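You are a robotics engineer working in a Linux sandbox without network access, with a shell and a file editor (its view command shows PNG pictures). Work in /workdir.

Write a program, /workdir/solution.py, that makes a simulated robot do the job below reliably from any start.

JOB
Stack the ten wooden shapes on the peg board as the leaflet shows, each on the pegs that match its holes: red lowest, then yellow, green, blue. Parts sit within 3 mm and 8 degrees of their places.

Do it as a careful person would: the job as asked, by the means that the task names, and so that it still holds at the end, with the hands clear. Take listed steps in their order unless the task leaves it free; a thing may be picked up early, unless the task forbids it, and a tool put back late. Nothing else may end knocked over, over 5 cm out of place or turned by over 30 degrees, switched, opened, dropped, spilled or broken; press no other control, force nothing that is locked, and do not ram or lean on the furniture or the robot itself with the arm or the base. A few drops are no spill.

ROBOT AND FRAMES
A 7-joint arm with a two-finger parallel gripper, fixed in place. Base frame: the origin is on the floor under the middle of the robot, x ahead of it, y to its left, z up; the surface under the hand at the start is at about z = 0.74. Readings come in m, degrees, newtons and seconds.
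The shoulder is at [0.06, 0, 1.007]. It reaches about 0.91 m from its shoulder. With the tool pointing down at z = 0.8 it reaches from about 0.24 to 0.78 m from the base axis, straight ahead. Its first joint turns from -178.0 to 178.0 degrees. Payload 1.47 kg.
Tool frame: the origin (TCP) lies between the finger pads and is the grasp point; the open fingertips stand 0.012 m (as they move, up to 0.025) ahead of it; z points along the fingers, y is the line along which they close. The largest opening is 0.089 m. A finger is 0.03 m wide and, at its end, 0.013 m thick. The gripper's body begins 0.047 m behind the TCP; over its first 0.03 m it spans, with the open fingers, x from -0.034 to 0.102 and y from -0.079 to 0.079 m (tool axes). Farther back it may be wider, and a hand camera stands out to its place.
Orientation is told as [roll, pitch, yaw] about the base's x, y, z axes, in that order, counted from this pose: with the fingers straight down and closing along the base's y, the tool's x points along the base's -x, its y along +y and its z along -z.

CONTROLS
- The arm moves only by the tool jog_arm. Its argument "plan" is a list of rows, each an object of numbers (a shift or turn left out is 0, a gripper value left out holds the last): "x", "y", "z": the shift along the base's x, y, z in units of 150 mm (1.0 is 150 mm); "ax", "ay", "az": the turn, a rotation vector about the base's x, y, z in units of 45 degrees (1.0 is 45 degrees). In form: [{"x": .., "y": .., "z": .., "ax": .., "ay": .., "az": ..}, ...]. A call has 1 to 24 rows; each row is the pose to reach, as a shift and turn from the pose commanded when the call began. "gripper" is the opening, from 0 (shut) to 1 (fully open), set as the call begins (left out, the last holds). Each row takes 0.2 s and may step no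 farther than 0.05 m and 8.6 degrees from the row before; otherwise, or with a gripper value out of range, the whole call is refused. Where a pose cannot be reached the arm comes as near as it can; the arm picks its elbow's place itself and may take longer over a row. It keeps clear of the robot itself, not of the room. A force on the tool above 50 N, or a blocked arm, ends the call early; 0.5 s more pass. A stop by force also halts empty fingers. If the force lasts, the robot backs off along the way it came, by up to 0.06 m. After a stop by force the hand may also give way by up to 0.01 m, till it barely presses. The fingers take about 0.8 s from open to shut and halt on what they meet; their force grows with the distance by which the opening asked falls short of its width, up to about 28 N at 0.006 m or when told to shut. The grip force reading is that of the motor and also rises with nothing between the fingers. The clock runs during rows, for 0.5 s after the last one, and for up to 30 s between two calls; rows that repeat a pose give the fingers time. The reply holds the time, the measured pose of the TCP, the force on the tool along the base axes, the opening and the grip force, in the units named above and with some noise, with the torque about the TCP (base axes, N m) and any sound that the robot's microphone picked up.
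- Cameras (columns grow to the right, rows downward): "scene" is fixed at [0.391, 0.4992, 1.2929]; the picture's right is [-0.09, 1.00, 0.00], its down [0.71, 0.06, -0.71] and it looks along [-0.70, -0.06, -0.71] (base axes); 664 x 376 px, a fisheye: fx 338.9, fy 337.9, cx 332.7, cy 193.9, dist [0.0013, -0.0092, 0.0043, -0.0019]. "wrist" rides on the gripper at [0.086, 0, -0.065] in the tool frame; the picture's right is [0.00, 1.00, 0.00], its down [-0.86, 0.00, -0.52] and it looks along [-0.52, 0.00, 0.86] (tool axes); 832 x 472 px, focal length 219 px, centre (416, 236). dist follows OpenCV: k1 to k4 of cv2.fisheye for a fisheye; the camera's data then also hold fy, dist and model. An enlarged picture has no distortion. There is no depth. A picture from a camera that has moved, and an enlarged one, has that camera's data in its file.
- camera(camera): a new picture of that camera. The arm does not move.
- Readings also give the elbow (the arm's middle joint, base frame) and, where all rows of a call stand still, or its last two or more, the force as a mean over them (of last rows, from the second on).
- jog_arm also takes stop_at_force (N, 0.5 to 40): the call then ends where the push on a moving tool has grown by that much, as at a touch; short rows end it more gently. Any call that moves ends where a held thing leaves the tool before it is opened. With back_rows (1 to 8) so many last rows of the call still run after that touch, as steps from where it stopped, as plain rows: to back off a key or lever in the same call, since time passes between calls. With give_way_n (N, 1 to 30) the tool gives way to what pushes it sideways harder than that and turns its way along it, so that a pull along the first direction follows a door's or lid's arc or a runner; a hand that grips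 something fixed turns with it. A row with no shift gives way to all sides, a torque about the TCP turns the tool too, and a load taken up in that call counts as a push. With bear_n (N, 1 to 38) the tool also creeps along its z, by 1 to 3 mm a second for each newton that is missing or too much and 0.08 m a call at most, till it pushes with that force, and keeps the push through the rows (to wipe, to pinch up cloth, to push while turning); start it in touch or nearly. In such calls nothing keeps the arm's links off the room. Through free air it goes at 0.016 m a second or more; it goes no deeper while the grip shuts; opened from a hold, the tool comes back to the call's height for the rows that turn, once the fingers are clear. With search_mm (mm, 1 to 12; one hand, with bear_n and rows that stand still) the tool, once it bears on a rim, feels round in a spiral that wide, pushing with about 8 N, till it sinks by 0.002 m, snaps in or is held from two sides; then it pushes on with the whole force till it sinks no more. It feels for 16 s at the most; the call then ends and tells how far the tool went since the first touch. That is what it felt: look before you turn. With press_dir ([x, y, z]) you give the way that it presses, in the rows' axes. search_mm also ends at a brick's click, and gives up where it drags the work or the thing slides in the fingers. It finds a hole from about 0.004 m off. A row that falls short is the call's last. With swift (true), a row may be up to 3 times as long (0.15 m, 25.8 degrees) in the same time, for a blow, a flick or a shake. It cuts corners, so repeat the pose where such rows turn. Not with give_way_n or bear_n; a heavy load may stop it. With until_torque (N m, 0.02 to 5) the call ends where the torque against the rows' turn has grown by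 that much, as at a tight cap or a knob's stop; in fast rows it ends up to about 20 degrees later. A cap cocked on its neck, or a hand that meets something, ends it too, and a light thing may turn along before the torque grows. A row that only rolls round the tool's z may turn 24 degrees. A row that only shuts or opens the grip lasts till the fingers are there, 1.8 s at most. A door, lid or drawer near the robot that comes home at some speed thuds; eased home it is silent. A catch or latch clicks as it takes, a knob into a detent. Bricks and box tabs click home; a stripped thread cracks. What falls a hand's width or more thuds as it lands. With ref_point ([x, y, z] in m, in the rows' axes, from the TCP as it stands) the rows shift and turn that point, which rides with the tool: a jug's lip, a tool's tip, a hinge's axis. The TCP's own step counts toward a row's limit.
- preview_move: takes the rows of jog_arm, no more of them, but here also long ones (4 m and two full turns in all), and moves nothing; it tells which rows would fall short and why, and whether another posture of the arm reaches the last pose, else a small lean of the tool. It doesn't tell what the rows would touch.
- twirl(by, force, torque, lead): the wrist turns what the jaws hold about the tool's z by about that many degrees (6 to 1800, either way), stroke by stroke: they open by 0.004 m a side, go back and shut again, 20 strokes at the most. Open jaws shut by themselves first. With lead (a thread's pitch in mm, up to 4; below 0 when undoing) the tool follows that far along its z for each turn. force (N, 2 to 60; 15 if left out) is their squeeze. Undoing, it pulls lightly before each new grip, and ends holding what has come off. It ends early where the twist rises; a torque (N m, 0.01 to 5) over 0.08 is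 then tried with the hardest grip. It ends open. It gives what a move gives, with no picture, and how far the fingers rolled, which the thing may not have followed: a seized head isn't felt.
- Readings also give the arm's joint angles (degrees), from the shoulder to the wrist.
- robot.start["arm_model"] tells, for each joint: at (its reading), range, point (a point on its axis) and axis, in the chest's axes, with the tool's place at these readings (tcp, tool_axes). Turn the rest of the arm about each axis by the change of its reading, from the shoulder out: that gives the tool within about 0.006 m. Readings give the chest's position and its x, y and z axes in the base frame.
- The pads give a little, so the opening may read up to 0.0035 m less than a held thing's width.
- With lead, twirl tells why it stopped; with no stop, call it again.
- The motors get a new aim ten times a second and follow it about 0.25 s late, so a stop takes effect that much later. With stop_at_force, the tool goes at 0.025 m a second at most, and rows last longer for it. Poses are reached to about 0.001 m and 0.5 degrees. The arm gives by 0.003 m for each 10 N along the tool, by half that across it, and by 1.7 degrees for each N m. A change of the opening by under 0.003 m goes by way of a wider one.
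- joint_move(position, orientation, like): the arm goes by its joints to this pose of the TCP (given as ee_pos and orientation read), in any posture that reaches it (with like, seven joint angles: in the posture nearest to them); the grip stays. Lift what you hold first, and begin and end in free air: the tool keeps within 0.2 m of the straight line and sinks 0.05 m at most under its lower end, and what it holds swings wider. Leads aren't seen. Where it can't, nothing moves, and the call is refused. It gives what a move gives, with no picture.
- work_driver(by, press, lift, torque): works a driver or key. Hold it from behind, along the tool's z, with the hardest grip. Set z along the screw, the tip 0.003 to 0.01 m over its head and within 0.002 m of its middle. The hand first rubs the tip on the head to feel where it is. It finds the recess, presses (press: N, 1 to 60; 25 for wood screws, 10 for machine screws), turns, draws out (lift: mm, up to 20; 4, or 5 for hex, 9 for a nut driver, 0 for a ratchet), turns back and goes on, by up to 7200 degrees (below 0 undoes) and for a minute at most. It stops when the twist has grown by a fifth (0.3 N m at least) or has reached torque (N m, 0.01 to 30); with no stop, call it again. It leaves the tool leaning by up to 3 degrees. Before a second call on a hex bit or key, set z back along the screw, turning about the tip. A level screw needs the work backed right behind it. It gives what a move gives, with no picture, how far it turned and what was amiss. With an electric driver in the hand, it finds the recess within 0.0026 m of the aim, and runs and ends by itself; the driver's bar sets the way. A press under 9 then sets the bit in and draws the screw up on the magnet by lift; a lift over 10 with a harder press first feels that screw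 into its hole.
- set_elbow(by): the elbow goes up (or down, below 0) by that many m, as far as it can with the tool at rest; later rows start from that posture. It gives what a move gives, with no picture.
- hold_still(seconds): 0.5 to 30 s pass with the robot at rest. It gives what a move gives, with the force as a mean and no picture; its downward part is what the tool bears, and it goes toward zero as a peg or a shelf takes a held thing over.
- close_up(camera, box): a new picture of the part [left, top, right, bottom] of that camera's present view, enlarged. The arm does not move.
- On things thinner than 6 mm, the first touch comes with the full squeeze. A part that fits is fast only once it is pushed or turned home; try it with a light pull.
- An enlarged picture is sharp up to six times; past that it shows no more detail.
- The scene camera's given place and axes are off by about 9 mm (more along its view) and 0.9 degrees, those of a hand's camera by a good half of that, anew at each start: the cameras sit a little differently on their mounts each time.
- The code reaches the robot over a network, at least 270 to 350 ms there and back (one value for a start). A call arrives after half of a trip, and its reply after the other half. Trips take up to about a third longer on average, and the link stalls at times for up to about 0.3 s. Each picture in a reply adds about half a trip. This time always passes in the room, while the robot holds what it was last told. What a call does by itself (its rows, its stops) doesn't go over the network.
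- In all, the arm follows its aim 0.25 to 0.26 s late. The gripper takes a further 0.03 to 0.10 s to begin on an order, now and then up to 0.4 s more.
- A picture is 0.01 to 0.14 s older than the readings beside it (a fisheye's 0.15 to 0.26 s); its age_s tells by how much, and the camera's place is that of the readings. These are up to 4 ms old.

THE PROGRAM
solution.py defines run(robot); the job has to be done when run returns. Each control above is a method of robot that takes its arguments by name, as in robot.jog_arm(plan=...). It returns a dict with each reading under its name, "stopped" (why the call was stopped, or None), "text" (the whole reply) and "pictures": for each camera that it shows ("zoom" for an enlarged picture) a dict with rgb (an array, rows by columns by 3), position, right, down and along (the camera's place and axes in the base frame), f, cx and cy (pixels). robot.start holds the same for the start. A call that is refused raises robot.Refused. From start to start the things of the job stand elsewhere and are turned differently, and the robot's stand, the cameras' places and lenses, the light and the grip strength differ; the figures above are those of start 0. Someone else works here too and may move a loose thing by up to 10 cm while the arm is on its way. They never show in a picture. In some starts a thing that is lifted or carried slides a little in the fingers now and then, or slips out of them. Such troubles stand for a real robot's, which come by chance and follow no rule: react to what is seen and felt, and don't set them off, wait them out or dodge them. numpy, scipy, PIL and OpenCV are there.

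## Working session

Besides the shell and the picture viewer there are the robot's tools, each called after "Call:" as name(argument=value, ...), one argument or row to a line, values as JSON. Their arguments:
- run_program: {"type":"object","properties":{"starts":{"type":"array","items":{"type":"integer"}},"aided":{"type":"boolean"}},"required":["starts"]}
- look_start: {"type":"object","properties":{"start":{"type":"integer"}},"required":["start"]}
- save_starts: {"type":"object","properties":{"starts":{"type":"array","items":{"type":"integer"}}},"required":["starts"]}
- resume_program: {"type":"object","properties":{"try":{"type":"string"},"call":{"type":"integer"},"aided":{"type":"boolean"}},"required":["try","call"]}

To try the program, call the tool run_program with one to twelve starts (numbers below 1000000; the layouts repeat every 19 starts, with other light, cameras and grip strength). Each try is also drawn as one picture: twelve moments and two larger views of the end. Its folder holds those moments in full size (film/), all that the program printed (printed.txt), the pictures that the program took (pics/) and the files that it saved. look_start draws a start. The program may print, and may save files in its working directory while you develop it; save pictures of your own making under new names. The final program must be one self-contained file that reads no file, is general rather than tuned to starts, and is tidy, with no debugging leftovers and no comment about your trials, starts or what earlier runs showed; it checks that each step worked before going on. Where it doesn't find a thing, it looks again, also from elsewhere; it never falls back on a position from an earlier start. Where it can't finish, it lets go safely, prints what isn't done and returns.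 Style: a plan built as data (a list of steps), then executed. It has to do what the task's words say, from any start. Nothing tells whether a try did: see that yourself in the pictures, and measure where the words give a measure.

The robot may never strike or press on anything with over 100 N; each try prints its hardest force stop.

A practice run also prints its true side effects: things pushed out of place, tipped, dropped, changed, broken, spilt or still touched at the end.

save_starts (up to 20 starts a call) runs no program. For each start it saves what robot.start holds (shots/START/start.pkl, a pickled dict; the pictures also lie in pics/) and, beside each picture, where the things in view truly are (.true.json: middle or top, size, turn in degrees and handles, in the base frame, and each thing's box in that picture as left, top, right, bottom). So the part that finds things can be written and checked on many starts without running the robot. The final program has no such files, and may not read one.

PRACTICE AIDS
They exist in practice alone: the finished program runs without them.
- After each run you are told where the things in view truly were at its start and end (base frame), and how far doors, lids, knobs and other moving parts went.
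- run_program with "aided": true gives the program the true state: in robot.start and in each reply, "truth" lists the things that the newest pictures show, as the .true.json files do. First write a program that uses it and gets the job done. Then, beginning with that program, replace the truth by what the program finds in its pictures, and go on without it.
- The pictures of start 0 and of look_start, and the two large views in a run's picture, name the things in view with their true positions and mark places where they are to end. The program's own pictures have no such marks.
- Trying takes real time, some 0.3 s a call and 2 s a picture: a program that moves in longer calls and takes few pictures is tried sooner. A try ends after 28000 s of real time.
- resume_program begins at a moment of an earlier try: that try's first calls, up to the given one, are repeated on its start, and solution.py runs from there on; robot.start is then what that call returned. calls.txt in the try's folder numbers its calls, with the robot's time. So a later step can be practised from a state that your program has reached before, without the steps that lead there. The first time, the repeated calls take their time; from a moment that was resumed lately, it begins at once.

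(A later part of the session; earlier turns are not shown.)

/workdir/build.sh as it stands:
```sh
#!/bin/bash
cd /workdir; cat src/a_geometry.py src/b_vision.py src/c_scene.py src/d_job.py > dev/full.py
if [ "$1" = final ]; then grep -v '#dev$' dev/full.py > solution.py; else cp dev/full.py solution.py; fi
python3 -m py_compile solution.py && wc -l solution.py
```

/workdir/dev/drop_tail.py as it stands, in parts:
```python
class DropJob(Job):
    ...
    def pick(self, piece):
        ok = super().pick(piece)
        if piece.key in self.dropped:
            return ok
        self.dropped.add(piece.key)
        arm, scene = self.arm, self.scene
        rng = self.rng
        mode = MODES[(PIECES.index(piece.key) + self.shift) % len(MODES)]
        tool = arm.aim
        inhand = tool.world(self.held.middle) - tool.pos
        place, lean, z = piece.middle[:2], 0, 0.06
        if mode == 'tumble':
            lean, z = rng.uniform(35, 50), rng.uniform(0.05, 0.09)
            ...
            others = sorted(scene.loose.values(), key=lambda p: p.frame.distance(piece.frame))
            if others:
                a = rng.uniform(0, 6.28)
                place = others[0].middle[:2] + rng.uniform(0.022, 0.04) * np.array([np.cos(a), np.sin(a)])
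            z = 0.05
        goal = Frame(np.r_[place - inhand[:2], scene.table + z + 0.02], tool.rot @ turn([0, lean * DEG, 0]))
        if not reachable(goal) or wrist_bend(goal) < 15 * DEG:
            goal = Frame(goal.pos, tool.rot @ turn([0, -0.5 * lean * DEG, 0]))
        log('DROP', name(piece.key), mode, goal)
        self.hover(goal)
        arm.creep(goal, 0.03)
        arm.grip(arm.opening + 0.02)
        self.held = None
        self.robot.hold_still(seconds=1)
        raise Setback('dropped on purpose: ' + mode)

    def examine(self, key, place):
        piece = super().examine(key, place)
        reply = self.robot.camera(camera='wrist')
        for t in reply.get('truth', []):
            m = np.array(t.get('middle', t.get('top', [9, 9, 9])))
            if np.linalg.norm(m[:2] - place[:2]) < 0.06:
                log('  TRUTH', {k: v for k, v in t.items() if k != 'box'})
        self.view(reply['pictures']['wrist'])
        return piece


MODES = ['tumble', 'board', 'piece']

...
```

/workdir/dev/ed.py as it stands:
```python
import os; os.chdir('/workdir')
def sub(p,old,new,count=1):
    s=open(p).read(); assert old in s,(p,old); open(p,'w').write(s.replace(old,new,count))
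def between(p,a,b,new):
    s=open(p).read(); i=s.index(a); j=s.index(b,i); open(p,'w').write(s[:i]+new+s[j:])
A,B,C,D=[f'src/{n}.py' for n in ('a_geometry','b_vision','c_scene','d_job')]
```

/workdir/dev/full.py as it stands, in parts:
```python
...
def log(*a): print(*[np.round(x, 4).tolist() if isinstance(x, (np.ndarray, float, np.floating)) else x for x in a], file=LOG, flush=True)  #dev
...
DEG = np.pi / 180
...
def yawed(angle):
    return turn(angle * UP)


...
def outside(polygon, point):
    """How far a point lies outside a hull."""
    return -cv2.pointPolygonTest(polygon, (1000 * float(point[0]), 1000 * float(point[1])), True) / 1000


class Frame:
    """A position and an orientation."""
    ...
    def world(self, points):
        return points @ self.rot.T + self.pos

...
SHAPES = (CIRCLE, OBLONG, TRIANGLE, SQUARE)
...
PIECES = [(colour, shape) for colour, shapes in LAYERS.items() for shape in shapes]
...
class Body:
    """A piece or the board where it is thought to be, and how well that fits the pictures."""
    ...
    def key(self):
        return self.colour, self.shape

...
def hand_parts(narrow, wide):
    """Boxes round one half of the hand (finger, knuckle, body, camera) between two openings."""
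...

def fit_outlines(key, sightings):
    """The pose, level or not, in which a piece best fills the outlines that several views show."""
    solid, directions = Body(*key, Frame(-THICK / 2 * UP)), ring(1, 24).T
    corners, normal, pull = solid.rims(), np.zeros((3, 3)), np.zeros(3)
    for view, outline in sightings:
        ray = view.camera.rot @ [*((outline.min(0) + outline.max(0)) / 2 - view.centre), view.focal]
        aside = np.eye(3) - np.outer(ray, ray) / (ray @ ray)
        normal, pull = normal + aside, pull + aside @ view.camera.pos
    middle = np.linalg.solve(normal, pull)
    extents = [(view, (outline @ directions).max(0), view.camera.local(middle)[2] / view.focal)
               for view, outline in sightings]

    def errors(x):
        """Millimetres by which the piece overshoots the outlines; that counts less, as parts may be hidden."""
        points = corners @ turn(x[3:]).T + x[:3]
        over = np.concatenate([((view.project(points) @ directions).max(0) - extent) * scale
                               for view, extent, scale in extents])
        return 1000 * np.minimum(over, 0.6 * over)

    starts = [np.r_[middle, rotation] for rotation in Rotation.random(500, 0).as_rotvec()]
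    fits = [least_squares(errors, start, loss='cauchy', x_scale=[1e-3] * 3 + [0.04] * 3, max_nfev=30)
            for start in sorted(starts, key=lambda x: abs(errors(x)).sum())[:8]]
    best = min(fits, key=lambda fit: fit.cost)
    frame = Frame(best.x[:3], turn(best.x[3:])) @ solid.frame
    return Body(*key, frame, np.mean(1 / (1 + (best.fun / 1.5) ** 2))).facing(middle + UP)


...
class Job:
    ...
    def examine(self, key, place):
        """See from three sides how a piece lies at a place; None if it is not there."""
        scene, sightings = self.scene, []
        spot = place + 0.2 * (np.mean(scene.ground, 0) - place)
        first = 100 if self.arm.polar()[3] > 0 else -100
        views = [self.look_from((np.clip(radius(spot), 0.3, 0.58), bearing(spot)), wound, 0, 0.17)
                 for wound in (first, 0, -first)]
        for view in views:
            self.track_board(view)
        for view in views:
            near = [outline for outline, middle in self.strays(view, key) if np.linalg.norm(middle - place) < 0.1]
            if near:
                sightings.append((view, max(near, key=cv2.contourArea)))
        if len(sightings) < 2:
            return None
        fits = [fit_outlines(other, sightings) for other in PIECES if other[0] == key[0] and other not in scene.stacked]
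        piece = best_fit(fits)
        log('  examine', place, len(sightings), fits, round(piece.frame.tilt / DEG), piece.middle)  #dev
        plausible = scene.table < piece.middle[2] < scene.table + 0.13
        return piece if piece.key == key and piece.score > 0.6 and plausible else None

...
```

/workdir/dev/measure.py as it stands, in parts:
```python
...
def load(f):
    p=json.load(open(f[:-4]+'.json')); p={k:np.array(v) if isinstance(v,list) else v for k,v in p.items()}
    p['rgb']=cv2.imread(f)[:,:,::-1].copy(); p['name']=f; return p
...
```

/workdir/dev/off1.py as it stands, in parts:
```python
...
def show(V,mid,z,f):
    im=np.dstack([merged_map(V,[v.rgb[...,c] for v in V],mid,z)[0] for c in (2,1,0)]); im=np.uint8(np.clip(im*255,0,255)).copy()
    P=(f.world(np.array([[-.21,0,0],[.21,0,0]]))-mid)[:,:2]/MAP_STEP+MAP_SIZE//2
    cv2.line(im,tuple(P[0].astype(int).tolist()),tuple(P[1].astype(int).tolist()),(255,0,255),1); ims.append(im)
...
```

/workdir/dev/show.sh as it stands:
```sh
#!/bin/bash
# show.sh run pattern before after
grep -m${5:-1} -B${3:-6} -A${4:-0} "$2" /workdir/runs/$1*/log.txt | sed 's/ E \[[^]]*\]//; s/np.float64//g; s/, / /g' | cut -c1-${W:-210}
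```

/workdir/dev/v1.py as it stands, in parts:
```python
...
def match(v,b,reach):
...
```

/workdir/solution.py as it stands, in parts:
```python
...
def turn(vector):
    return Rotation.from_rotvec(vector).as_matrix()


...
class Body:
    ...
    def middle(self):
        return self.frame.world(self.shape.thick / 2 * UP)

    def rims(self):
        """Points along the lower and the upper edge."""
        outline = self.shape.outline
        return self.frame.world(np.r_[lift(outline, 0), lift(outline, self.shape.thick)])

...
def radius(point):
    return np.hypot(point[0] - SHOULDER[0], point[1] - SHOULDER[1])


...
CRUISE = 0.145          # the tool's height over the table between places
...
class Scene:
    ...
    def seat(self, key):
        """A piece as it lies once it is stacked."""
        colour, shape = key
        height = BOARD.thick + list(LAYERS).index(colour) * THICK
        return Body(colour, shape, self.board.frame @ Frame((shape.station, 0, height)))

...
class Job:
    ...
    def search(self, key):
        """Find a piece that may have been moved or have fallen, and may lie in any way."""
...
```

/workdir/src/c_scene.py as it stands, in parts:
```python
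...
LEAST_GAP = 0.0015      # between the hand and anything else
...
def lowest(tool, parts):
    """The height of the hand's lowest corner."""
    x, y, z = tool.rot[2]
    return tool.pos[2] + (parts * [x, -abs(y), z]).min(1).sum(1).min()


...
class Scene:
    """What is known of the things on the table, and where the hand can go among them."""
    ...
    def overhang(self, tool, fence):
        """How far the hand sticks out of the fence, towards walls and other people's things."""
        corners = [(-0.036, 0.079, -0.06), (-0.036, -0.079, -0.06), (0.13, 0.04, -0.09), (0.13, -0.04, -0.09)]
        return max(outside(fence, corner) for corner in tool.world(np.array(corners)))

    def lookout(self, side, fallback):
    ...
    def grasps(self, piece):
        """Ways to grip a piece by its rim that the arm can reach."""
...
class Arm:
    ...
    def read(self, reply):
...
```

```bash
cd /workdir && for r in 015_start0 015_start2; do echo == $r; grep -E "SETBACK|examine|STEP|FAILED|DROP|TRUTH|pick " runs/$r/log.txt | sed -E 's/\[[a-z]+ [a-z]+ <.*\]\] ([0-9]+ \[)/... \1/' | cut -c1-200 | awk '!seen[$0]++' | head -70; done
```

```text
== 015_start0
STEP look over the table 0.0 1
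STEP calibrate the wrist camera 13.7 4
STEP locate the board, the shapes and the leaflet 27.9 10
STEP stack the red circle 27.9 17
  pick red circle <[222.8, 716.3, 740.6] [-0.0, 0.0, -1.0]> s=0.94 [1.0, 1.0] <[225.8, 719.1, 768.3] [-180.0, -12.0, 44.0]> 0.0516 0.0696 False [5.0968, 0.045, 0.0456, -33.062]
DROP red circle tumble <[225.8, 719.1, 824.3] [-180.0, -57.6, 44.0]>
SETBACK red circle dropped on purpose: tumble
  examine [0.267, 0.7646, 0.7606] 2 ... 82 [0.2663, 0.7624, 0.7544]
  pick red circle <[264.8, 754.6, 753.3] [-79.6, -39.0, -17.2]> s=0.61 [] <[268.9, 765.2, 777.0] [-173.9, -26.9, 77.4]> 0.0516 0.0696 False [6.7941, 0.0096, 0.0549, 5.4124]
  examine [0.4617, 0.5015, 0.7486] 3 ... 8 [0.462, 0.5009, 0.7495]
  pick red circle <[461.9, 501.1, 740.6] [-0.0, 0.0, -16.4]> s=0.95 [0.75, 1.0] <[461.9, 501.1, 765.9] [-180.0, -0.0, 103.6]> 0.0516 0.0696 True [0.3227, 0.0264, 0.0445, 52.3618]
STEP stack the red oblong 213.9 57
  pick red oblong <[400.4, 577.3, 740.6] [-0.0, -0.0, 140.3]> s=0.93 [1.0, 1.0] <[400.4, 577.3, 765.2] [180.0, 0.0, 140.3]> 0.0557 0.0737 True [0.4759, 0.0268, 0.0379, 80.864]
DROP red oblong board <[282.5, 576.7, 870.6] [180.0, 0.0, 140.3]>
SETBACK red oblong dropped on purpose: board
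  examine [0.2889, 0.5809, 0.7606] 3 ... 40 [0.2894, 0.5828, 0.7626]
  pick red oblong <[285.8, 579.2, 756.4] [-39.5, -2.6, -47.7]> s=0.85 [] <[291.5, 586.0, 784.5] [177.4, -12.0, 42.8]> 0.0317 0.0497 False [5.8842, 0.0044, -0.0171, -26.1971]
  examine [0.5096, 0.4548, 0.7486] 3 ... 1 [0.5102, 0.4546, 0.749]
  pick red oblong <[509.8, 454.9, 740.6] [-0.0, -0.0, 48.1]> s=0.92 [1.0, 1.0] <[509.8, 454.9, 768.1] [180.0, 0.0, 138.1]> 0.0317 0.0497 True [1.092, 0.0319, 0.0487, 92.7795]
STEP stack the red triangle 366.6 90
  pick red triangle <[315.1, 629.4, 740.6] [-0.0, -0.0, 105.4]> s=0.87 [0.9, 1.0] <[319.5, 625.1, 765.8] [180.0, 0.0, 45.4]> 0.0524 0.0704 True [0.5433, 0.0458, 0.0523, -22.0866]
SETBACK red triangle the arm did not get there (stopped in row 5: the force on the tool changed by as much as was asked; the commanded pose now lies on the row's line, as far along as the tool got)
  examine [0.3761, 0.5986, 0.7486] 3 ... 6 [0.3757, 0.5983, 0.7484]
  pick red triangle <[376.0, 598.7, 740.6] [-0.0, 0.0, 105.1]> s=0.89 [1.0, 1.0] <[377.6, 604.6, 765.8] [180.0, 0.0, 165.1]> 0.0524 0.0704 True [0.6727, 0.0318, 0.0362, 102.7675]
DROP red triangle piece <[243.1, 803.6, 810.6] [180.0, 0.0, 165.1]>
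SETBACK red triangle the arm did not get there (None)
STEP stack the red square 462.9 109
  pick red square <[276.9, 815.9, 740.6] [0.0, 0.0, 58.0]> s=0.89 [1.0, 0.83] <[274.2, 811.6, 770.9] [-180.0, -45.0, 58.0]> 0.0522 0.0702 False [7.9371, 0.0297, 0.0595, -17.1929]
DROP red square tumble <[274.2, 811.6, 820.3] [-180.0, -82.0, 58.0]>
SETBACK red square dropped on purpose: tumble
  examine [0.3247, 0.9158, 0.7486] 2 ... 3 [0.3256, 0.9185, 0.7474]
SETBACK red square there is no way to grip it
  examine [0.3241, 0.9155, 0.7486] 2 ... 3 [0.3254, 0.9184, 0.7476]
  examine [0.3249, 0.9159, 0.7486] 2 ... 4 [0.3255, 0.9182, 0.7479]
  examine [0.3245, 0.9158, 0.7486] 2 ... 4 [0.3254, 0.9179, 0.748]
  examine [0.3249, 0.9156, 0.7486] 2 ... 3 [0.3256, 0.918, 0.7476]
  examine [0.3242, 0.9153, 0.7486] 2 ... 3 [0.3256, 0.9184, 0.7474]
  examine [0.3252, 0.9154, 0.7486] 2 ... 3 [0.3257, 0.9192, 0.747]
  examine [0.3241, 0.916, 0.7486] 2 ... 3 [0.3256, 0.9185, 0.7474]
  examine [0.3251, 0.9154, 0.7486] 2 ... 3 [0.3255, 0.9184, 0.7474]
FAILED stack the red square (every attempt failed)
STEP stack the yellow oblong 639.2 142
  pick yellow oblong <[39.9, 587.8, 740.6] [-0.0, -0.0, 134.7]> s=0.89 [0.8, 1.0] <[39.9, 587.8, 768.1] [-180.0, 0.0, 44.7]> 0.0317 0.0497 True [1.7712, 0.05, 0.088, -47.2169]
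DROP yellow oblong board <[288.3, 407.3, 870.6] [-180.0, 0.0, 44.7]>
SETBACK yellow oblong dropped on purpose: board
  examine [0.276, 0.3538, 0.7606] 3 ... 15 [0.2771, 0.3552, 0.7555]
  pick yellow oblong <[278.3, 353.5, 747.8] [14.8, 4.7, -160.9]> s=0.75 [] <[276.9, 355.1, 775.1] [179.3, 0.0, 123.6]> 0.0317 0.0613 False [5.9008, 0.0036, -0.1251, 65.0582]
  examine [0.4374, 0.5185, 0.7486] 3 ... 1 [0.438, 0.5181, 0.7473]
  pick yellow oblong <[437.2, 518.3, 740.6] [0.0, -0.0, 30.5]> s=0.91 [0.89, 1.0] <[437.2, 518.3, 765.2] [-180.0, 0.0, 30.5]> 0.0557 0.0737 True [0.4877, 0.0391, 0.0275, -23.4927]
STEP stack the yellow triangle 796.3 175
  pick yellow triangle <[135.1, 677.1, 740.6] [-0.0, 0.0, 72.2]> s=0.76 [0.67, 1.0] <[136.4, 671.2, 765.8] [180.0, 0.0, 12.2]> 0.0524 0.0704 True [1.0435, 0.05, 0.0676, -71.3529]
DROP yellow triangle piece <[276.3, 316.6, 810.6] [180.0, 0.0, 12.2]>
SETBACK yellow triangle dropped on purpose: piece
  examine [0.2754, 0.3299, 0.7606] 3 ... 30 [0.2723, 0.3325, 0.7614]
  pick yellow triangle <[276.1, 331.2, 754.5] [16.6, 25.3, -162.9]> s=0.83 [] <[272.5, 331.0, 779.6] [-165.1, 0.0, -170.2]> 0.0524 0.0704 False [5.191, 0.0076, -0.0861, 132.5374]
  examine [0.4987, 0.1955, 0.7486] 3 ... 5 [0.4988, 0.195, 0.7482]
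  pick yellow triangle <[498.4, 195.2, 740.6] [-0.0, 0.0, 37.6]> s=0.86 [0.75, 1.0] <[496.1, 189.5, 765.8] [180.0, 0.0, -22.4]> 0.0524 0.0704 True [0.5817, 0.0352, 0.0208, -45.904]
STEP stack the yellow square 951.7 206
FAILED stack the yellow square (a shape that belongs under it is missing)
STEP stack the green triangle 951.7 206
  pick green triangle <[585.3, 116.5, 740.6] [-0.0, 0.0, 91.4]> s=0.89 [1.0, 1.0] <[579.2, 116.4, 765.8] [180.0, 0.0, 91.4]> 0.0524 0.0704 True [1.5302, 0.05, 0.0778, 78.8159]
DROP green triangle board <[180.9, 525.6, 870.6] [180.0, 0.0, 91.4]>
SETBACK green triangle dropped on purpose: board
  examine [0.136, 0.4803, 0.7486] 3 ... 16 [0.1362, 0.4796, 0.7485]
  pick green triangle <[137.6, 481.3, 740.8] [-7.2, 14.4, -155.8]> s=0.67 [] <[140.1, 471.7, 769.8] [-173.1, 0.0, 26.0]> 0.0524 0.0624 False [6.2512, 0.0225, -0.0338, -54.3819]
  examine [0.0896, 0.5797, 0.7486] 3 ... 20 [0.0901, 0.5792, 0.7479]
SETBACK green triangle there is no way to grip it
  examine [0.0896, 0.5795, 0.7486] 3 ... 21 [0.0901, 0.5791, 0.7484]
  pick green triangle <[91.4, 581.6, 740.9] [-10.8, 17.6, -149.8]> s=0.74 [] <[84.4, 568.3, 766.1] [-179.8, 0.0, 61.9]> 0.0524 0.076 False [6.7222, 0.0349, 0.043, -25.6314]
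  examine [0.0896, 0.5795, 0.7486] 3 ... 2 [0.09, 0.579, 0.745]
== 015_start2
STEP look over the table 0.0 1
STEP calibrate the wrist camera 13.2 5
STEP locate the board, the shapes and the leaflet 27.3 11
STEP stack the red circle 27.3 20
  pick red circle <[56.0, 614.9, 739.5] [-0.0, 0.0, -4.2]> s=0.95 [0.92, 1.0] <[56.0, 614.9, 764.8] [-180.0, 0.0, 100.8]> 0.0516 0.0696 True [0.4985, 0.0207, 0.0569, 10.3894]
DROP red circle piece <[58.3, 702.8, 809.5] [-180.0, 0.0, 100.8]>
SETBACK red circle dropped on purpose: piece
  examine [0.0655, 0.6993, 0.7595] 3 ... 27 [0.0677, 0.6993, 0.7574]
  pick red circle <[64.1, 699.9, 750.2] [18.2, -20.3, 127.2]> s=0.86 [] <[69.4, 695.2, 774.2] [-165.0, 0.0, 22.4]> 0.0516 0.0616 False [5.6577, 0.0039, 0.03, -66.7871]
  examine [0.5557, 0.4044, 0.7475] 3 ... 2 [0.5561, 0.4042, 0.7475]
  pick red circle <[555.5, 404.4, 739.5] [-0.0, 0.0, 4.7]> s=0.95 [0.92, 1.0] <[555.5, 404.4, 764.8] [-180.0, 0.0, 109.7]> 0.0516 0.0696 True [0.4984, 0.028, 0.0605, 70.5116]
STEP stack the red oblong 210.5 65
  pick red oblong <[452.3, 452.2, 739.5] [0.0, -0.0, 43.7]> s=0.92 [0.94, 1.0] <[452.3, 452.2, 764.1] [-180.0, 0.0, 43.7]> 0.0557 0.0737 True [0.4569, 0.0306, 0.0503, -5.3474]
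DROP red oblong tumble <[452.3, 452.2, 819.1] [-180.0, 18.9, 43.7]>
SETBACK red oblong dropped on purpose: tumble
  examine [0.441, 0.435, 0.7475] 3 ... 7 [0.4419, 0.4344, 0.749]
  pick red oblong <[441.1, 434.6, 739.5] [-0.0, -0.0, 42.5]> s=0.93 [0.98, 1.0] <[441.1, 434.6, 764.1] [180.0, 0.0, 42.5]> 0.0557 0.0737 True [0.4635, 0.0117, 0.0326, -6.2482]
SETBACK red oblong the fingers did not close on it
  examine [0.5219, 0.4152, 0.7475] 3 ... 10 [0.522, 0.4152, 0.748]
  pick red oblong <[521.8, 415.5, 739.5] [-0.0, 0.0, 43.3]> s=0.92 [1.0, 1.0] <[521.8, 415.5, 767.0] [-180.0, 0.0, 133.3]> 0.0317 0.0497 True [1.0611, 0.0249, 0.0467, 91.3292]
STEP stack the red triangle 349.0 97
  pick red triangle <[404.9, 591.2, 739.5] [-0.0, 0.0, 48.1]> s=0.90 [0.96, 1.0] <[403.6, 585.2, 764.7] [180.0, 0.0, -11.9]> 0.0524 0.0704 True [1.1495, 0.0328, 0.0685, -71.4881]
DROP red triangle board <[259.0, 596.9, 869.5] [180.0, 0.0, -11.9]>
SETBACK red triangle dropped on purpose: board
  examine [0.2564, 0.611, 0.7595] 3 ... 40 [0.2616, 0.6059, 0.7648]
  pick red triangle <[257.1, 603.3, 758.7] [31.7, -26.3, 155.6]> s=0.73 [] <[252.0, 604.7, 789.6] [178.9, 0.0, 28.6]> 0.0524 0.0745 False [6.1291, 0.0036, 0.0104, -43.8136]
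  examine [0.5345, 0.4284, 0.7475] 3 ... 5 [0.5351, 0.4278, 0.7474]
  pick red triangle <[535.2, 427.9, 739.5] [-0.0, -0.0, 67.8]> s=0.90 [0.9, 1.0] <[540.0, 431.7, 764.7] [180.0, 0.0, 127.8]> 0.0524 0.0704 True [1.6335, 0.0345, 0.0687, 85.8163]
STEP stack the red square 496.4 122
  pick red square <[300.1, 639.7, 739.5] [0.0, -0.0, 39.2]> s=0.91 [1.0, 1.0] <[300.1, 639.7, 764.7] [180.0, 0.0, 129.2]> 0.0522 0.0702 True [0.9643, 0.014, 0.022, 59.7497]
DROP red square piece <[263.2, 717.1, 809.5] [180.0, 0.0, 129.2]>
SETBACK red square the arm did not get there (None)
STEP stack the yellow oblong 552.6 128
  pick yellow oblong <[285.0, 748.6, 739.5] [0.0, 0.0, 128.7]> s=0.92 [0.81, 0.78] <[284.4, 748.1, 772.2] [180.0, -33.0, 38.7]> 0.0317 0.0497 False [7.4016, 0.0499, 0.0721, -34.5974]
DROP yellow oblong tumble <[284.4, 748.1, 832.1] [180.0, -72.4, 38.7]>
SETBACK yellow oblong dropped on purpose: tumble
  examine [0.3322, 0.7869, 0.7475] 2 ... 6 [0.333, 0.7889, 0.7464]
  pick yellow oblong <[332.7, 786.8, 739.5] [-0.0, -0.0, 128.7]> s=0.92 [1.0, 0.81] <[327.4, 782.6, 771.4] [-180.0, -45.0, 38.7]> 0.0317 0.0497 False [7.9651, 0.013, 0.0452, -32.3886]
  examine [0.5367, 0.4283, 0.7475] 3 ... 4 [0.537, 0.4282, 0.7464]
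  pick yellow oblong <[536.7, 428.7, 739.5] [0.0, -0.0, 69.2]> s=0.92 [0.98, 1.0] <[536.7, 428.7, 767.0] [180.0, 0.0, 159.2]> 0.0317 0.0497 True [1.3771, 0.0334, 0.0621, 117.2287]
STEP stack the yellow triangle 703.7 149
  pick yellow triangle <[36.1, 720.5, 739.5] [0.0, 0.0, 78.2]> s=0.82 [1.0, 0.98] <[44.2, 716.7, 769.5] [-180.0, -20.0, 18.2]> 0.0524 0.0704 False [7.0473, 0.05, 0.0885, -73.0215]
DROP yellow triangle board <[303.3, 388.8, 869.5] [-180.0, -20.0, 18.2]>
SETBACK yellow triangle dropped on purpose: board
  examine [0.2411, 0.3663, 0.7475] 3 ... 13 [0.2417, 0.3662, 0.7482]
  pick yellow triangle <[241.6, 366.1, 739.5] [-0.0, -0.0, 102.8]> s=0.91 [0.94, 1.0] <[235.6, 364.8, 764.7] [180.0, 0.0, 102.8]> 0.0524 0.0704 True [0.4437, 0.0072, -0.1164, 38.4911]
STEP stack the yellow square 797.5 165
  pick yellow square <[499.8, 321.6, 739.5] [0.0, -0.0, 73.7]> s=0.87 [0.73, 0.86] <[499.8, 321.6, 764.7] [-180.0, 0.0, 73.7]> 0.0522 0.0702 True [0.2857, 0.0462, 0.0166, 37.5475]
DROP yellow square piece <[659.9, 281.3, 809.5] [-180.0, 0.0, 73.7]>
SETBACK yellow square dropped on purpose: piece
  examine [0.6647, 0.2775, 0.7475] 3 ... 23 [0.6651, 0.283, 0.7585]
  pick yellow square <[662.4, 281.5, 751.2] [17.2, -15.7, 160.6]> s=0.94 [] <[665.1, 286.6, 775.4] [-168.2, -0.0, -179.9]> 0.0522 0.0801 False [7.8809, 0.0069, 0.0826, 154.7532]
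  examine [0.5546, 0.3704, 0.7475] 3 ... 3 [0.5552, 0.3701, 0.7468]
  pick yellow square <[554.8, 370.4, 739.5] [0.0, -0.0, 68.9]> s=0.86 [0.94, 0.98] <[554.8, 370.4, 764.7] [-180.0, 0.0, -21.1]> 0.0522 0.0702 True [0.8165, 0.05, 0.0656, -57.9059]
STEP stack the green triangle 959.0 191
  pick green triangle <[630.3, 287.8, 739.5] [-0.0, -0.0, -2.1]> s=0.89 [1.0, 1.0] <[624.9, 285.0, 764.7] [180.0, 0.0, 117.9]> 0.0524 0.0704 True [0.5528, 0.05, 0.0485, 91.1678]
DROP green triangle tumble <[624.9, 285.0, 842.2] [180.0, -35.0, 117.9]>
SETBACK green triangle the arm did not get there (stopped in row 5: the arm was blocked (hand on something outside); the commanded pose is now the measured one)
STEP stack the green square 1004.9 197
  pick green square <[509.7, 532.2, 739.5] [0.0, 0.0, 24.1]> s=0.86 [1.0, 1.0] <[509.7, 532.2, 764.7] [-180.0, 0.0, 114.1]> 0.0522 0.0702 True [0.9398, 0.0115, 0.0748, 64.2817]
DROP green square board <[361.7, 486.5, 869.5] [-180.0, 0.0, 114.1]>
SETBACK green square dropped on purpose: board
  examine [0.3839, 0.4897, 0.7595] 3 ... 38 [0.3806, 0.4923, 0.7579]
  pick green square <[377.1, 488.8, 751.6] [-1.8, 38.1, 42.7]> s=0.86 [] <[380.3, 492.7, 775.2] [178.5, 0.0, 43.9]> 0.0522 0.0702 False [4.4267, 0.007, 0.0065, -13.1019]
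  examine [0.4639, 0.4976, 0.7475] 3 ... 3 [0.4645, 0.4975, 0.745]
  pick green square <[464.0, 497.8, 739.5] [-0.0, 0.0, 67.3]> s=0.87 [1.0, 1.0] <[464.0, 497.8, 764.7] [-180.0, 0.0, 157.3]> 0.0522 0.0702 True [0.6762, 0.0199, 0.0298, 106.3587]
STEP stack the blue square 1141.8 219
  pick blue square <[152.6, 466.1, 739.5] [0.0, 0.0, 6.1]> s=0.85 [1.0, 1.0] <[152.6, 466.1, 764.7] [180.0, 0.0, -173.9]> 0.0522 0.0702 True [0.6863, 0.0134, 0.0252, 107.3886]
DROP blue square piece <[152.6, 466.1, 809.5] [180.0, 0.0, -173.9]>
SETBACK blue square dropped on purpose: piece
```

View /workdir/runs/015_start0/film.png

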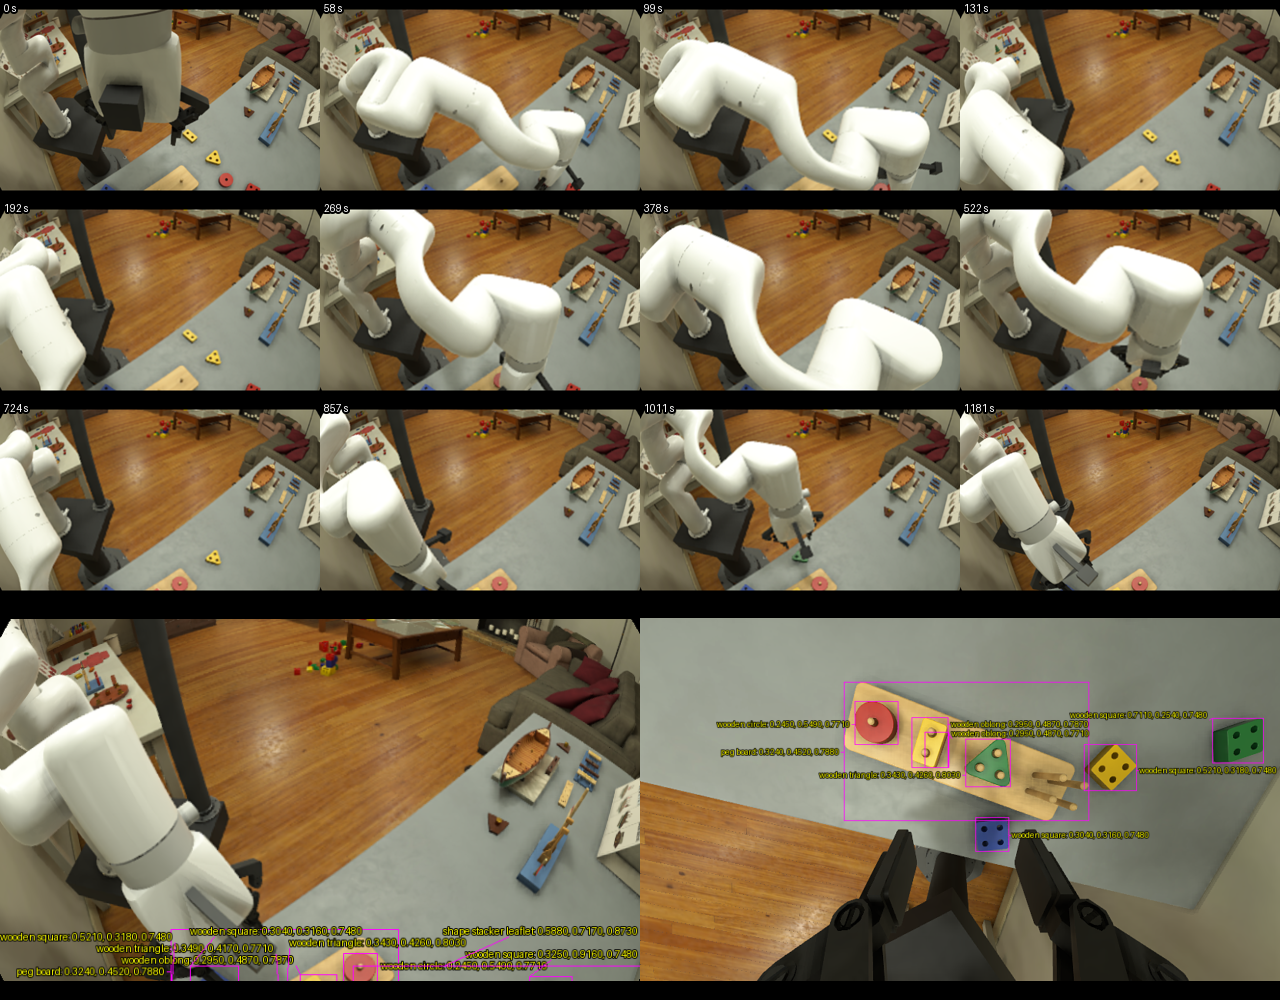

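```bash
cd /workdir && W=250 dev/show.sh 015_start2 "arm was blocked" 4 4 1; echo; W=250 dev/show.sh 015_start2 "did not get there (None)" 4 1 1; cat dev/t.py | head -50; tail -3 runs/015_start2/printed.txt; grep -c TRUTH runs/015_start2/log.txt
```

```text
   jog 978.6 5 {'stop_at_force': 6} <[624.9 285.2 764.7] [-179.8 0.3 117.5]> err [0.0 0.2 -0.0] 0.6 F [-0.4 -0.4 -0.4] w 0.0704 0.1 J [25 46 2 85 -3 50 -89]  
   jog 980.7 1 {'gripper': 0.4988764044943821} <[624.9 285.2 764.7] [-179.8 0.3 117.5]> err [0.0 0.2 -0.0] 0.6 F [0.4 0.0 0.3] w 0.0523 27.6 J [25 46 2 85 -3 50 -89]  
   jog 983.9 8 {} <[625.3 285.3 884.6] [-179.8 0.3 117.5]> err [0.4 0.2 0.1] 0.6 F [0.2 0.0 0.3] w 0.0523 28.2 J [25 36 2 80 -2 64 -90]  
DROP green triangle tumble <[624.9 285.0 842.2] [180.0 -35.0 117.9]>
   jog 985.9 5 {} <[623.2 287.1 885.4] [179.8 -29.7 118.1]> err [-1.7 2.1 0.6] 5.3 F [-0.2 0.7 -0.7] w 0.0523 27.6 J [8 41 13 76 22 70 -108] stopped in row 5: the arm was blocked (hand on something outside); the commanded pose is now the measured one
SETBACK green triangle the arm did not get there (stopped in row 5: the arm was blocked (hand on something outside); the commanded pose is now the measured one)
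   jog 990.3 13 {} <[245.4 525.4 884.6] [-179.9 0.1 132.8]> err [0.8 -0.6 0.1] 0.2 F [0.8 -0.1 0.1] w 0.0523 27.4 J [54 22 19 103 -9 56 -56]  
  held green triangle <[250.2 529.0 858.7] [0.1 0.1 12.7]> s=0.99 [0.98 1.0] in hand <[-0.6 6.0 25.9] [-179.8 -0.0 120.1]> change [-0.6119 -0.1553 0.611] 0.3
  board wood board <[274.5 502.5 739.5] [0.0 -0.0 132.7]> s=0.92 [1.0 0.92] moved <[0.5 0.1 0.0] [0.0 0.0 0.0]> [(1.92) (1.92)]

   jog 528.3 10 {} <[301.0 404.4 990.5] [-179.8 0.1 59.1]> err [0.8 0.4 1.0] 0.3 F [0.4 -0.1 0.5] w 0.0519 27.7 J [42 0 18 114 0 67 0]  
   untangle <[300.2 404.0 989.5] [180.0 0.0 59.3]> <[300.1 403.6 989.1] [-179.9 0.1 59.2]> [41.5 -0.7 17.6 114.0 0.4 66.7 -0.2] None
   jog 532.3 10 {} <[276.8 676.9 897.9] [179.9 -0.2 120.4]> err [13.6 -40.2 13.4] 8.8 F [-0.8 0.6 0.4] w 0.0519 28.0 J [68 68 22 23 -20 90 -44]  ['out of reach approached as far as the arm can: row 9 (row 9: the arm is stretched; short by 0.009 m and
   jog 533.4 2 {} <[275.7 677.6 896.7] [179.9 -0.3 120.9]> err [12.5 -39.5 12.2] 8.3 F [0.5 0.3 -0.5] w 0.0519 27.6 J [68 68 22 24 -20 90 -44]  ['out of reach approached as far as the arm can: row 1 (row 1: the arm is stretched; short by 0.021 m and 
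SETBACK red square the arm did not get there (None)
   jog 535.3 4 {} <[188.2 596.6 884.7] [180.0 0.1 132.4]> err [-0.5 0.4 0.2] 0.2 F [-0.3 -1.4 -1.0] w 0.0519 27.8 J [46 39 43 86 -28 66 -38]  
from lib import *
def scene_of(r,n):
    s=Scene(); s.table=r.table
    s.leaflet=parse_frame(re.search('<.*>',[l for l in r.log if l.startswith('leaflet')][0])[0])
    s.board=parse_body([l for l in r.log if l.startswith('  board')][0])
    for i in range(7):
        for p in find_pieces(r.view(i),s.table,PIECES): s.note(p)
    for k in PIECES[:n]: s.loose.pop(k,None); s.stacked.append(k)
    return s
ims=[]
for name_,n,key,idx in (('013_start48',3,('red',SQUARE),[23,24,25,26,27,28]),('013_start35',0,('red',CIRCLE),[10,11,12,13,14,15])):
    r=Run(name_); j=Job.__new__(Job); j.scene=s=scene_of(r,n); s.loose.pop(key,None)
    S=[]
    for i in idx:
        v=r.view(i); st=j.strays(v,key); print(i,[p.round(3).tolist() for o,p in st])
        if len(st)==1: S.append((v,st[0][0]))
    for sub_ in (S[:2],S[:3],S[-3:]):
        t=time.time(); fits=[fit_outlines(k,sub_) for k in PIECES[:4]]; b=best_fit(fits)
        print([round(f.score,2) for f in fits],b,b.middle,round(b.frame.tilt/DEG),round(time.time()-t,1))
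    t=time.time(); g=s.best_grasp(b,S[0][0].tool); print(g.tool,g.before,g.info,g.opening,round(time.time()-t,1))
    held=replace(b,frame=g.tool.inverse()@b.frame).facing(CAMERA); goal=s.free_spot(held,g.tool); print(goal,(goal@held.frame).tilt/DEG,round(time.time()-t,1))
    ims+=[overlay(v,[b.facing(v.camera.pos)],300) for v,o in S[:4]]
sheet(ims,4)
green square: dropped on purpose: board
blue square: dropped on purpose: piece
All ten shapes are stacked.
0
```

```bash
cd /workdir && grep -E "^  (board|pick)|DROP|SETBACK" runs/015_start0/log.txt | grep -E "moved|DROP" | awk '{ if ($1=="DROP") print; else { match($0,/moved <[^>]*>/); print substr($0,RSTART,RLENGTH)} }' | awk -F'[][, ]+' '{ if ($1=="DROP" || ($3*$3+$4*$4)>2) print }' | cut -c1-120
```

```text
DROP red circle tumble <[225.8, 719.1, 824.3] [-180.0, -57.6, 44.0]>
DROP red oblong board <[282.5, 576.7, 870.6] [180.0, 0.0, 140.3]>
DROP red triangle piece <[243.1, 803.6, 810.6] [180.0, 0.0, 165.1]>
DROP red square tumble <[274.2, 811.6, 820.3] [-180.0, -82.0, 58.0]>
moved <[1.6, 1.8, -0.0] [-0.0, -0.0, -1.8]>
moved <[13.0, 1.0, 0.0] [-0.0, -0.0, -2.0]>
DROP yellow oblong board <[288.3, 407.3, 870.6] [-180.0, 0.0, 44.7]>
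moved <[0.9, 1.2, -0.0] [-0.0, 0.0, -0.4]>
DROP yellow triangle piece <[276.3, 316.6, 810.6] [180.0, 0.0, 12.2]>
moved <[-0.4, -1.4, -0.0] [0.0, -0.0, 0.4]>
moved <[2.5, 0.1, -0.0] [0.0, -0.0, 0.1]>
DROP green triangle board <[180.9, 525.6, 870.6] [180.0, 0.0, 91.4]>
moved <[1.8, -0.5, -0.0] [-0.0, 0.0, -0.2]>
moved <[-0.2, 2.8, -0.0] [0.0, -0.0, 0.6]>
moved <[-0.4, 2.9, -0.0] [0.0, -0.0, 0.5]>
moved <[-1.6, 0.3, -0.0] [-0.0, -0.0, -0.0]>
moved <[-1.7, 0.3, -0.0] [-0.0, -0.0, -0.0]>
moved <[0.0, 3.1, -0.0] [0.0, -0.0, 0.5]>
moved <[-1.5, -1.2, -0.0] [0.0, -0.0, 0.4]>
```

```bash
cd /workdir && cat > dev/e4.py <<'EOF'
from ed import *
sub(B,'''def fit_outlines(key, sightings):
    """The pose, level or not, in which a piece best fills the outlines that several views show."""''','''def fit_outlines(key, sightings, table):
    """The pose, level or not, in which a piece best fills the outlines that several views show."""''')
sub(B,'''        return 1000 * np.minimum(over, 0.6 * over)
''','''        sunk = max(table - 0.001 - points[:, 2].min(), 0)
        return 1000 * np.r_[np.minimum(over, 0.6 * over), [sunk] * 12]
''')
sub(B,'''"""Millimetres by which the piece overshoots the outlines; that counts less, as parts may be hidden."""''',
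'''"""Millimetres by which the piece misses the outlines (parts may be hidden) and sinks into the table."""''')
sub(B,"np.mean(1 / (1 + (best.fun / 1.5) ** 2))","np.mean(1 / (1 + (best.fun[:-12] / 1.5) ** 2))")
sub(D,'''        fits = [fit_outlines(other, sightings) for other in PIECES if other[0] == key[0] and other not in scene.stacked]
''','''        fits = [fit_outlines(other, sightings, scene.table)
                for other in PIECES if other[0] == key[0] and other not in scene.stacked]
''')
sub(C,'''        corners = [(-0.036, 0.079, -0.06), (-0.036, -0.079, -0.06), (0.13, 0.04, -0.09), (0.13, -0.04, -0.09)]
        return max(outside(fence, corner) for corner in tool.world(np.array(corners)))
''','''        corners = [(x, side * y, z) for side in (1, -1)
                   for x, y, z in ((-0.036, 0.079, -0.06), (0.13, 0.04, -0.09), (0.0, 0.06, -0.3))]
        return max(outside(fence, corner) for corner in tool.world(np.array(corners)))
''')
EOF
PYTHONPATH=dev python3 dev/e4.py; ./build.sh; cat > dev/t2.py <<'EOF'
from lib import *
s=Scene()
for shape in SHAPES:
    out=[]
    for yaw in np.arange(0,shape.symmetry-0.01,15*DEG):
        best=0
        for r in np.arange(0.80,0.92,0.005):
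            p=Body('red',shape,Frame((0.06+r,0,0.74),yawed(yaw)))
            if any(lowest(g.tool,hand_parts(g.width,g.opening))-0.74>LEAST_GAP for g in s.grasps(p)): best=r
            else: break
        out.append(round(best,3))
    print(shape.name,out)
# radii of pieces in all layouts
import json
R=[]
for f in sorted(glob.glob('shots/*/pics/*wrist*.true.json'))[:1]: print(f, open(f).read()[:300])
EOF
cd dev && python3 t2.py; cd ..; ls shots | head -30 | tr '\n' ' '
```

```text
1483 solution.py
circle [np.float64(0.865)]
oblong [np.float64(0.865), np.float64(0.87), np.float64(0.87), np.float64(0.87), np.float64(0.87), np.float64(0.87), np.float64(0.87), np.float64(0.87), np.float64(0.87), np.float64(0.87), np.float64(0.87), np.float64(0.87)]
triangle [np.float64(0.875), np.float64(0.88), np.float64(0.88), np.float64(0.88), np.float64(0.875), np.float64(0.86), np.float64(0.855), np.float64(0.86)]
square [np.float64(0.865), np.float64(0.865), np.float64(0.865), np.float64(0.865), np.float64(0.865), np.float64(0.865)]
shots/0/pics/000_wrist.true.json {"time_s": 0.0, "things": [{"name": "peg board", "centre": [0.315, 0.461, 0.788], "size": [0.34, 0.096, 0.096], "yaw": -49.0, "tilt": 0, "foot_top_z": [0.74, 0.836], "box": [341, 102, 511, 265]}, {"name": "wooden circle", "centre": [0.223, 0.716, 0.748], "size": [0.052, 0.052, 0.016], "yaw": 93.0, "
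0 1 10 11 12 13 14 15 16 17 18 2 3 4 5 6 7 8 9 
```

```bash
cd /workdir && cat > dev/t3.py <<'EOF'
import json,glob,re,numpy as np
R=[]
for n in range(19):
    T={}
    for f in glob.glob(f'/workdir/shots/{n}/pics/*.true.json'):
        for t in json.load(open(f))['things']:
            if t['name'].startswith('wooden'): T[tuple(t['centre'])]=t
    r=sorted(round(float(np.hypot(c[0]-.06,c[1])),3) for c in T)
    R+=r; print(n,len(r),r[-4:])
R=np.array(R)
rng=np.random.default_rng(0); d=rng.uniform(.04,.10,(len(R),2000)); a=rng.uniform(0,6.283,d.shape)
new=np.hypot(R[:,None]+d*np.cos(a),d*np.sin(a))
for lim in (.865,.88,.9,.92,.94): print(lim,(new>lim).mean().round(4))
# moves seen
for f in sorted(glob.glob('/workdir/runs/0*/log.txt')):
    last={}; L=open(f).read().split('\n'); setback=False
    if any('DROP' in l for l in L): continue
    for l in L:
        m=re.match(r'  pick (\w+ \w+) <\[([-\d.]+), ([-\d.]+)',l)
        if l.startswith('SETBACK') and ('did not close' in l or 'did not get' in l): setback=True
        if m:
            p=np.array([float(m[2]),float(m[3])])
            if setback and m[1] in last:
                q=last[m[1]]; print(f.split('/')[3],m[1],round(np.linalg.norm(p-q)),round(np.hypot(q[0]-60,q[1])),'->',round(np.hypot(p[0]-60,p[1])))
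            last[m[1]]=p; setback=False
EOF
python3 dev/t3.py
```

```text
0 10 [0.682, 0.699, 0.734, 0.842]
1 10 [0.606, 0.697, 0.7, 0.728]
2 10 [0.688, 0.696, 0.722, 0.781]
3 10 [0.638, 0.665, 0.719, 0.804]
4 10 [0.577, 0.668, 0.682, 0.737]
5 10 [0.672, 0.682, 0.696, 0.747]
6 10 [0.694, 0.719, 0.754, 0.832]
7 10 [0.637, 0.645, 0.655, 0.737]
8 10 [0.657, 0.671, 0.685, 0.782]
9 10 [0.61, 0.67, 0.686, 0.76]
10 10 [0.704, 0.712, 0.72, 0.732]
11 10 [0.64, 0.662, 0.709, 0.716]
12 10 [0.633, 0.703, 0.715, 0.746]
13 10 [0.668, 0.702, 0.71, 0.749]
14 10 [0.707, 0.726, 0.736, 0.826]
15 10 [0.569, 0.589, 0.692, 0.703]
16 10 [0.685, 0.695, 0.7, 0.811]
17 10 [0.627, 0.638, 0.664, 0.789]
18 10 [0.649, 0.67, 0.704, 0.737]
0.865 0.0079
0.88 0.0048
0.9 0.002
0.92 0.0005
0.94 0.0
006_start4 red circle 64 369 -> 417
007_start6 red circle 88 595 -> 679
008_start1 red triangle 55 603 -> 619
008_start6 yellow triangle 67 749 -> 790
010_start24 yellow square 96 673 -> 725
010_start29 yellow triangle 77 733 -> 798
013_start31 red triangle 97 469 -> 375
013_start32 yellow square 71 463 -> 397
013_start34 red triangle 69 410 -> 402
013_start37 red square 59 649 -> 675
013_start47 red circle 76 584 -> 516
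014_start35 yellow square 64 574 -> 604
014_start48 yellow square 83 704 -> 741
```

```bash
cd /workdir && python3 - <<'EOF'
s=open('dev/drop_tail.py').read()
s=s.replace('''        ok = super().pick(piece)
        if piece.key in self.dropped:
            return ok
''','''        global LEANS
        mode = MODES[(PIECES.index(piece.key) + self.shift) % len(MODES)]
        if piece.key not in self.dropped and radius(piece.middle) > 0.68:
            return super().pick(piece)
        plain = LEANS
        if mode == 'edge' and piece.key not in self.dropped:
            LEANS = (52,)
        try:
            ok = super().pick(piece)
        except Setback:
            self.dropped.add(piece.key)
            raise
        finally:
            LEANS = plain
        if piece.key in self.dropped:
            return ok
''')
s=s.replace('''        log('DROP',''','''        if mode == 'edge':
            rot = tool.rot @ turn([0, -90 * DEG, 0])
            low = (self.held.rims() @ rot[2]).min()
            goal = Frame((0, 0, 0), rot)
            z = max(-low + 0.003, -lowest(goal, hand_parts(0.03, 0.08)) + 0.004)
            goal = Frame(np.r_[place - (rot @ self.held.middle)[:2], scene.table + z], rot)
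        if mode == 'pegs':
            a = rng.uniform(0, 6.28)
            place = scene.seat(piece.key).middle[:2] + rng.uniform(0.005, 0.03) * np.array([np.cos(a), np.sin(a)])
            goal = Frame(np.r_[place - inhand[:2], scene.table + CRUISE], tool.rot)
        log('DROP',''')
s=s.replace("MODES = ['tumble', 'board', 'piece']","MODES = ['edge', 'pegs', 'piece', 'edge', 'board']").replace("% 3\n","% 5\n")
s=s.replace("t.get('middle', t.get('top', [9, 9, 9]))","t.get('centre', [9, 9, 9])").replace("{k: v for k, v in t.items() if k != 'box'}","t['name'], t['centre'], t['yaw'], t['tilt']")
open('dev/drop_tail.py','w').write(s)
EOF
./build.sh && cat dev/drop_tail.py >> solution.py && python3 -m py_compile solution.py
cat > dev/rec.sh <<'EOF'
#!/bin/bash
# rec.sh run : short account of recoveries
grep -E "SETBACK|examine|FAILED|DROP|TRUTH|pick " /workdir/runs/$1*/log.txt | python3 -c "
import sys,re
last=None
for l in sys.stdin:
    l=l.strip()
    if l.startswith('examine'):
        l='  ex n=%s s=%s tilt %s'%(re.match(r'examine \[.*?\] (\d)',l)[1],re.findall(r's=(\S+)',l),re.search(r'\] (\d+ \[[^]]*\])$',l)[1])
    elif l.startswith('pick'):
        f=re.findall(r'<(.*?)>',l); l='  pick rot %s %s'%(f[1].split('] ')[1],l.split('>')[-1])
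    elif l.startswith('DROP'): l=l.split('<')[0]
    elif l.startswith('TRUTH'): l='     '+l
    if l!=last: print(l.replace(', ',' ').replace(chr(39),'')[:130])
    last=l
"
EOF
chmod +x dev/rec.sh
```

```text
1483 solution.py
```

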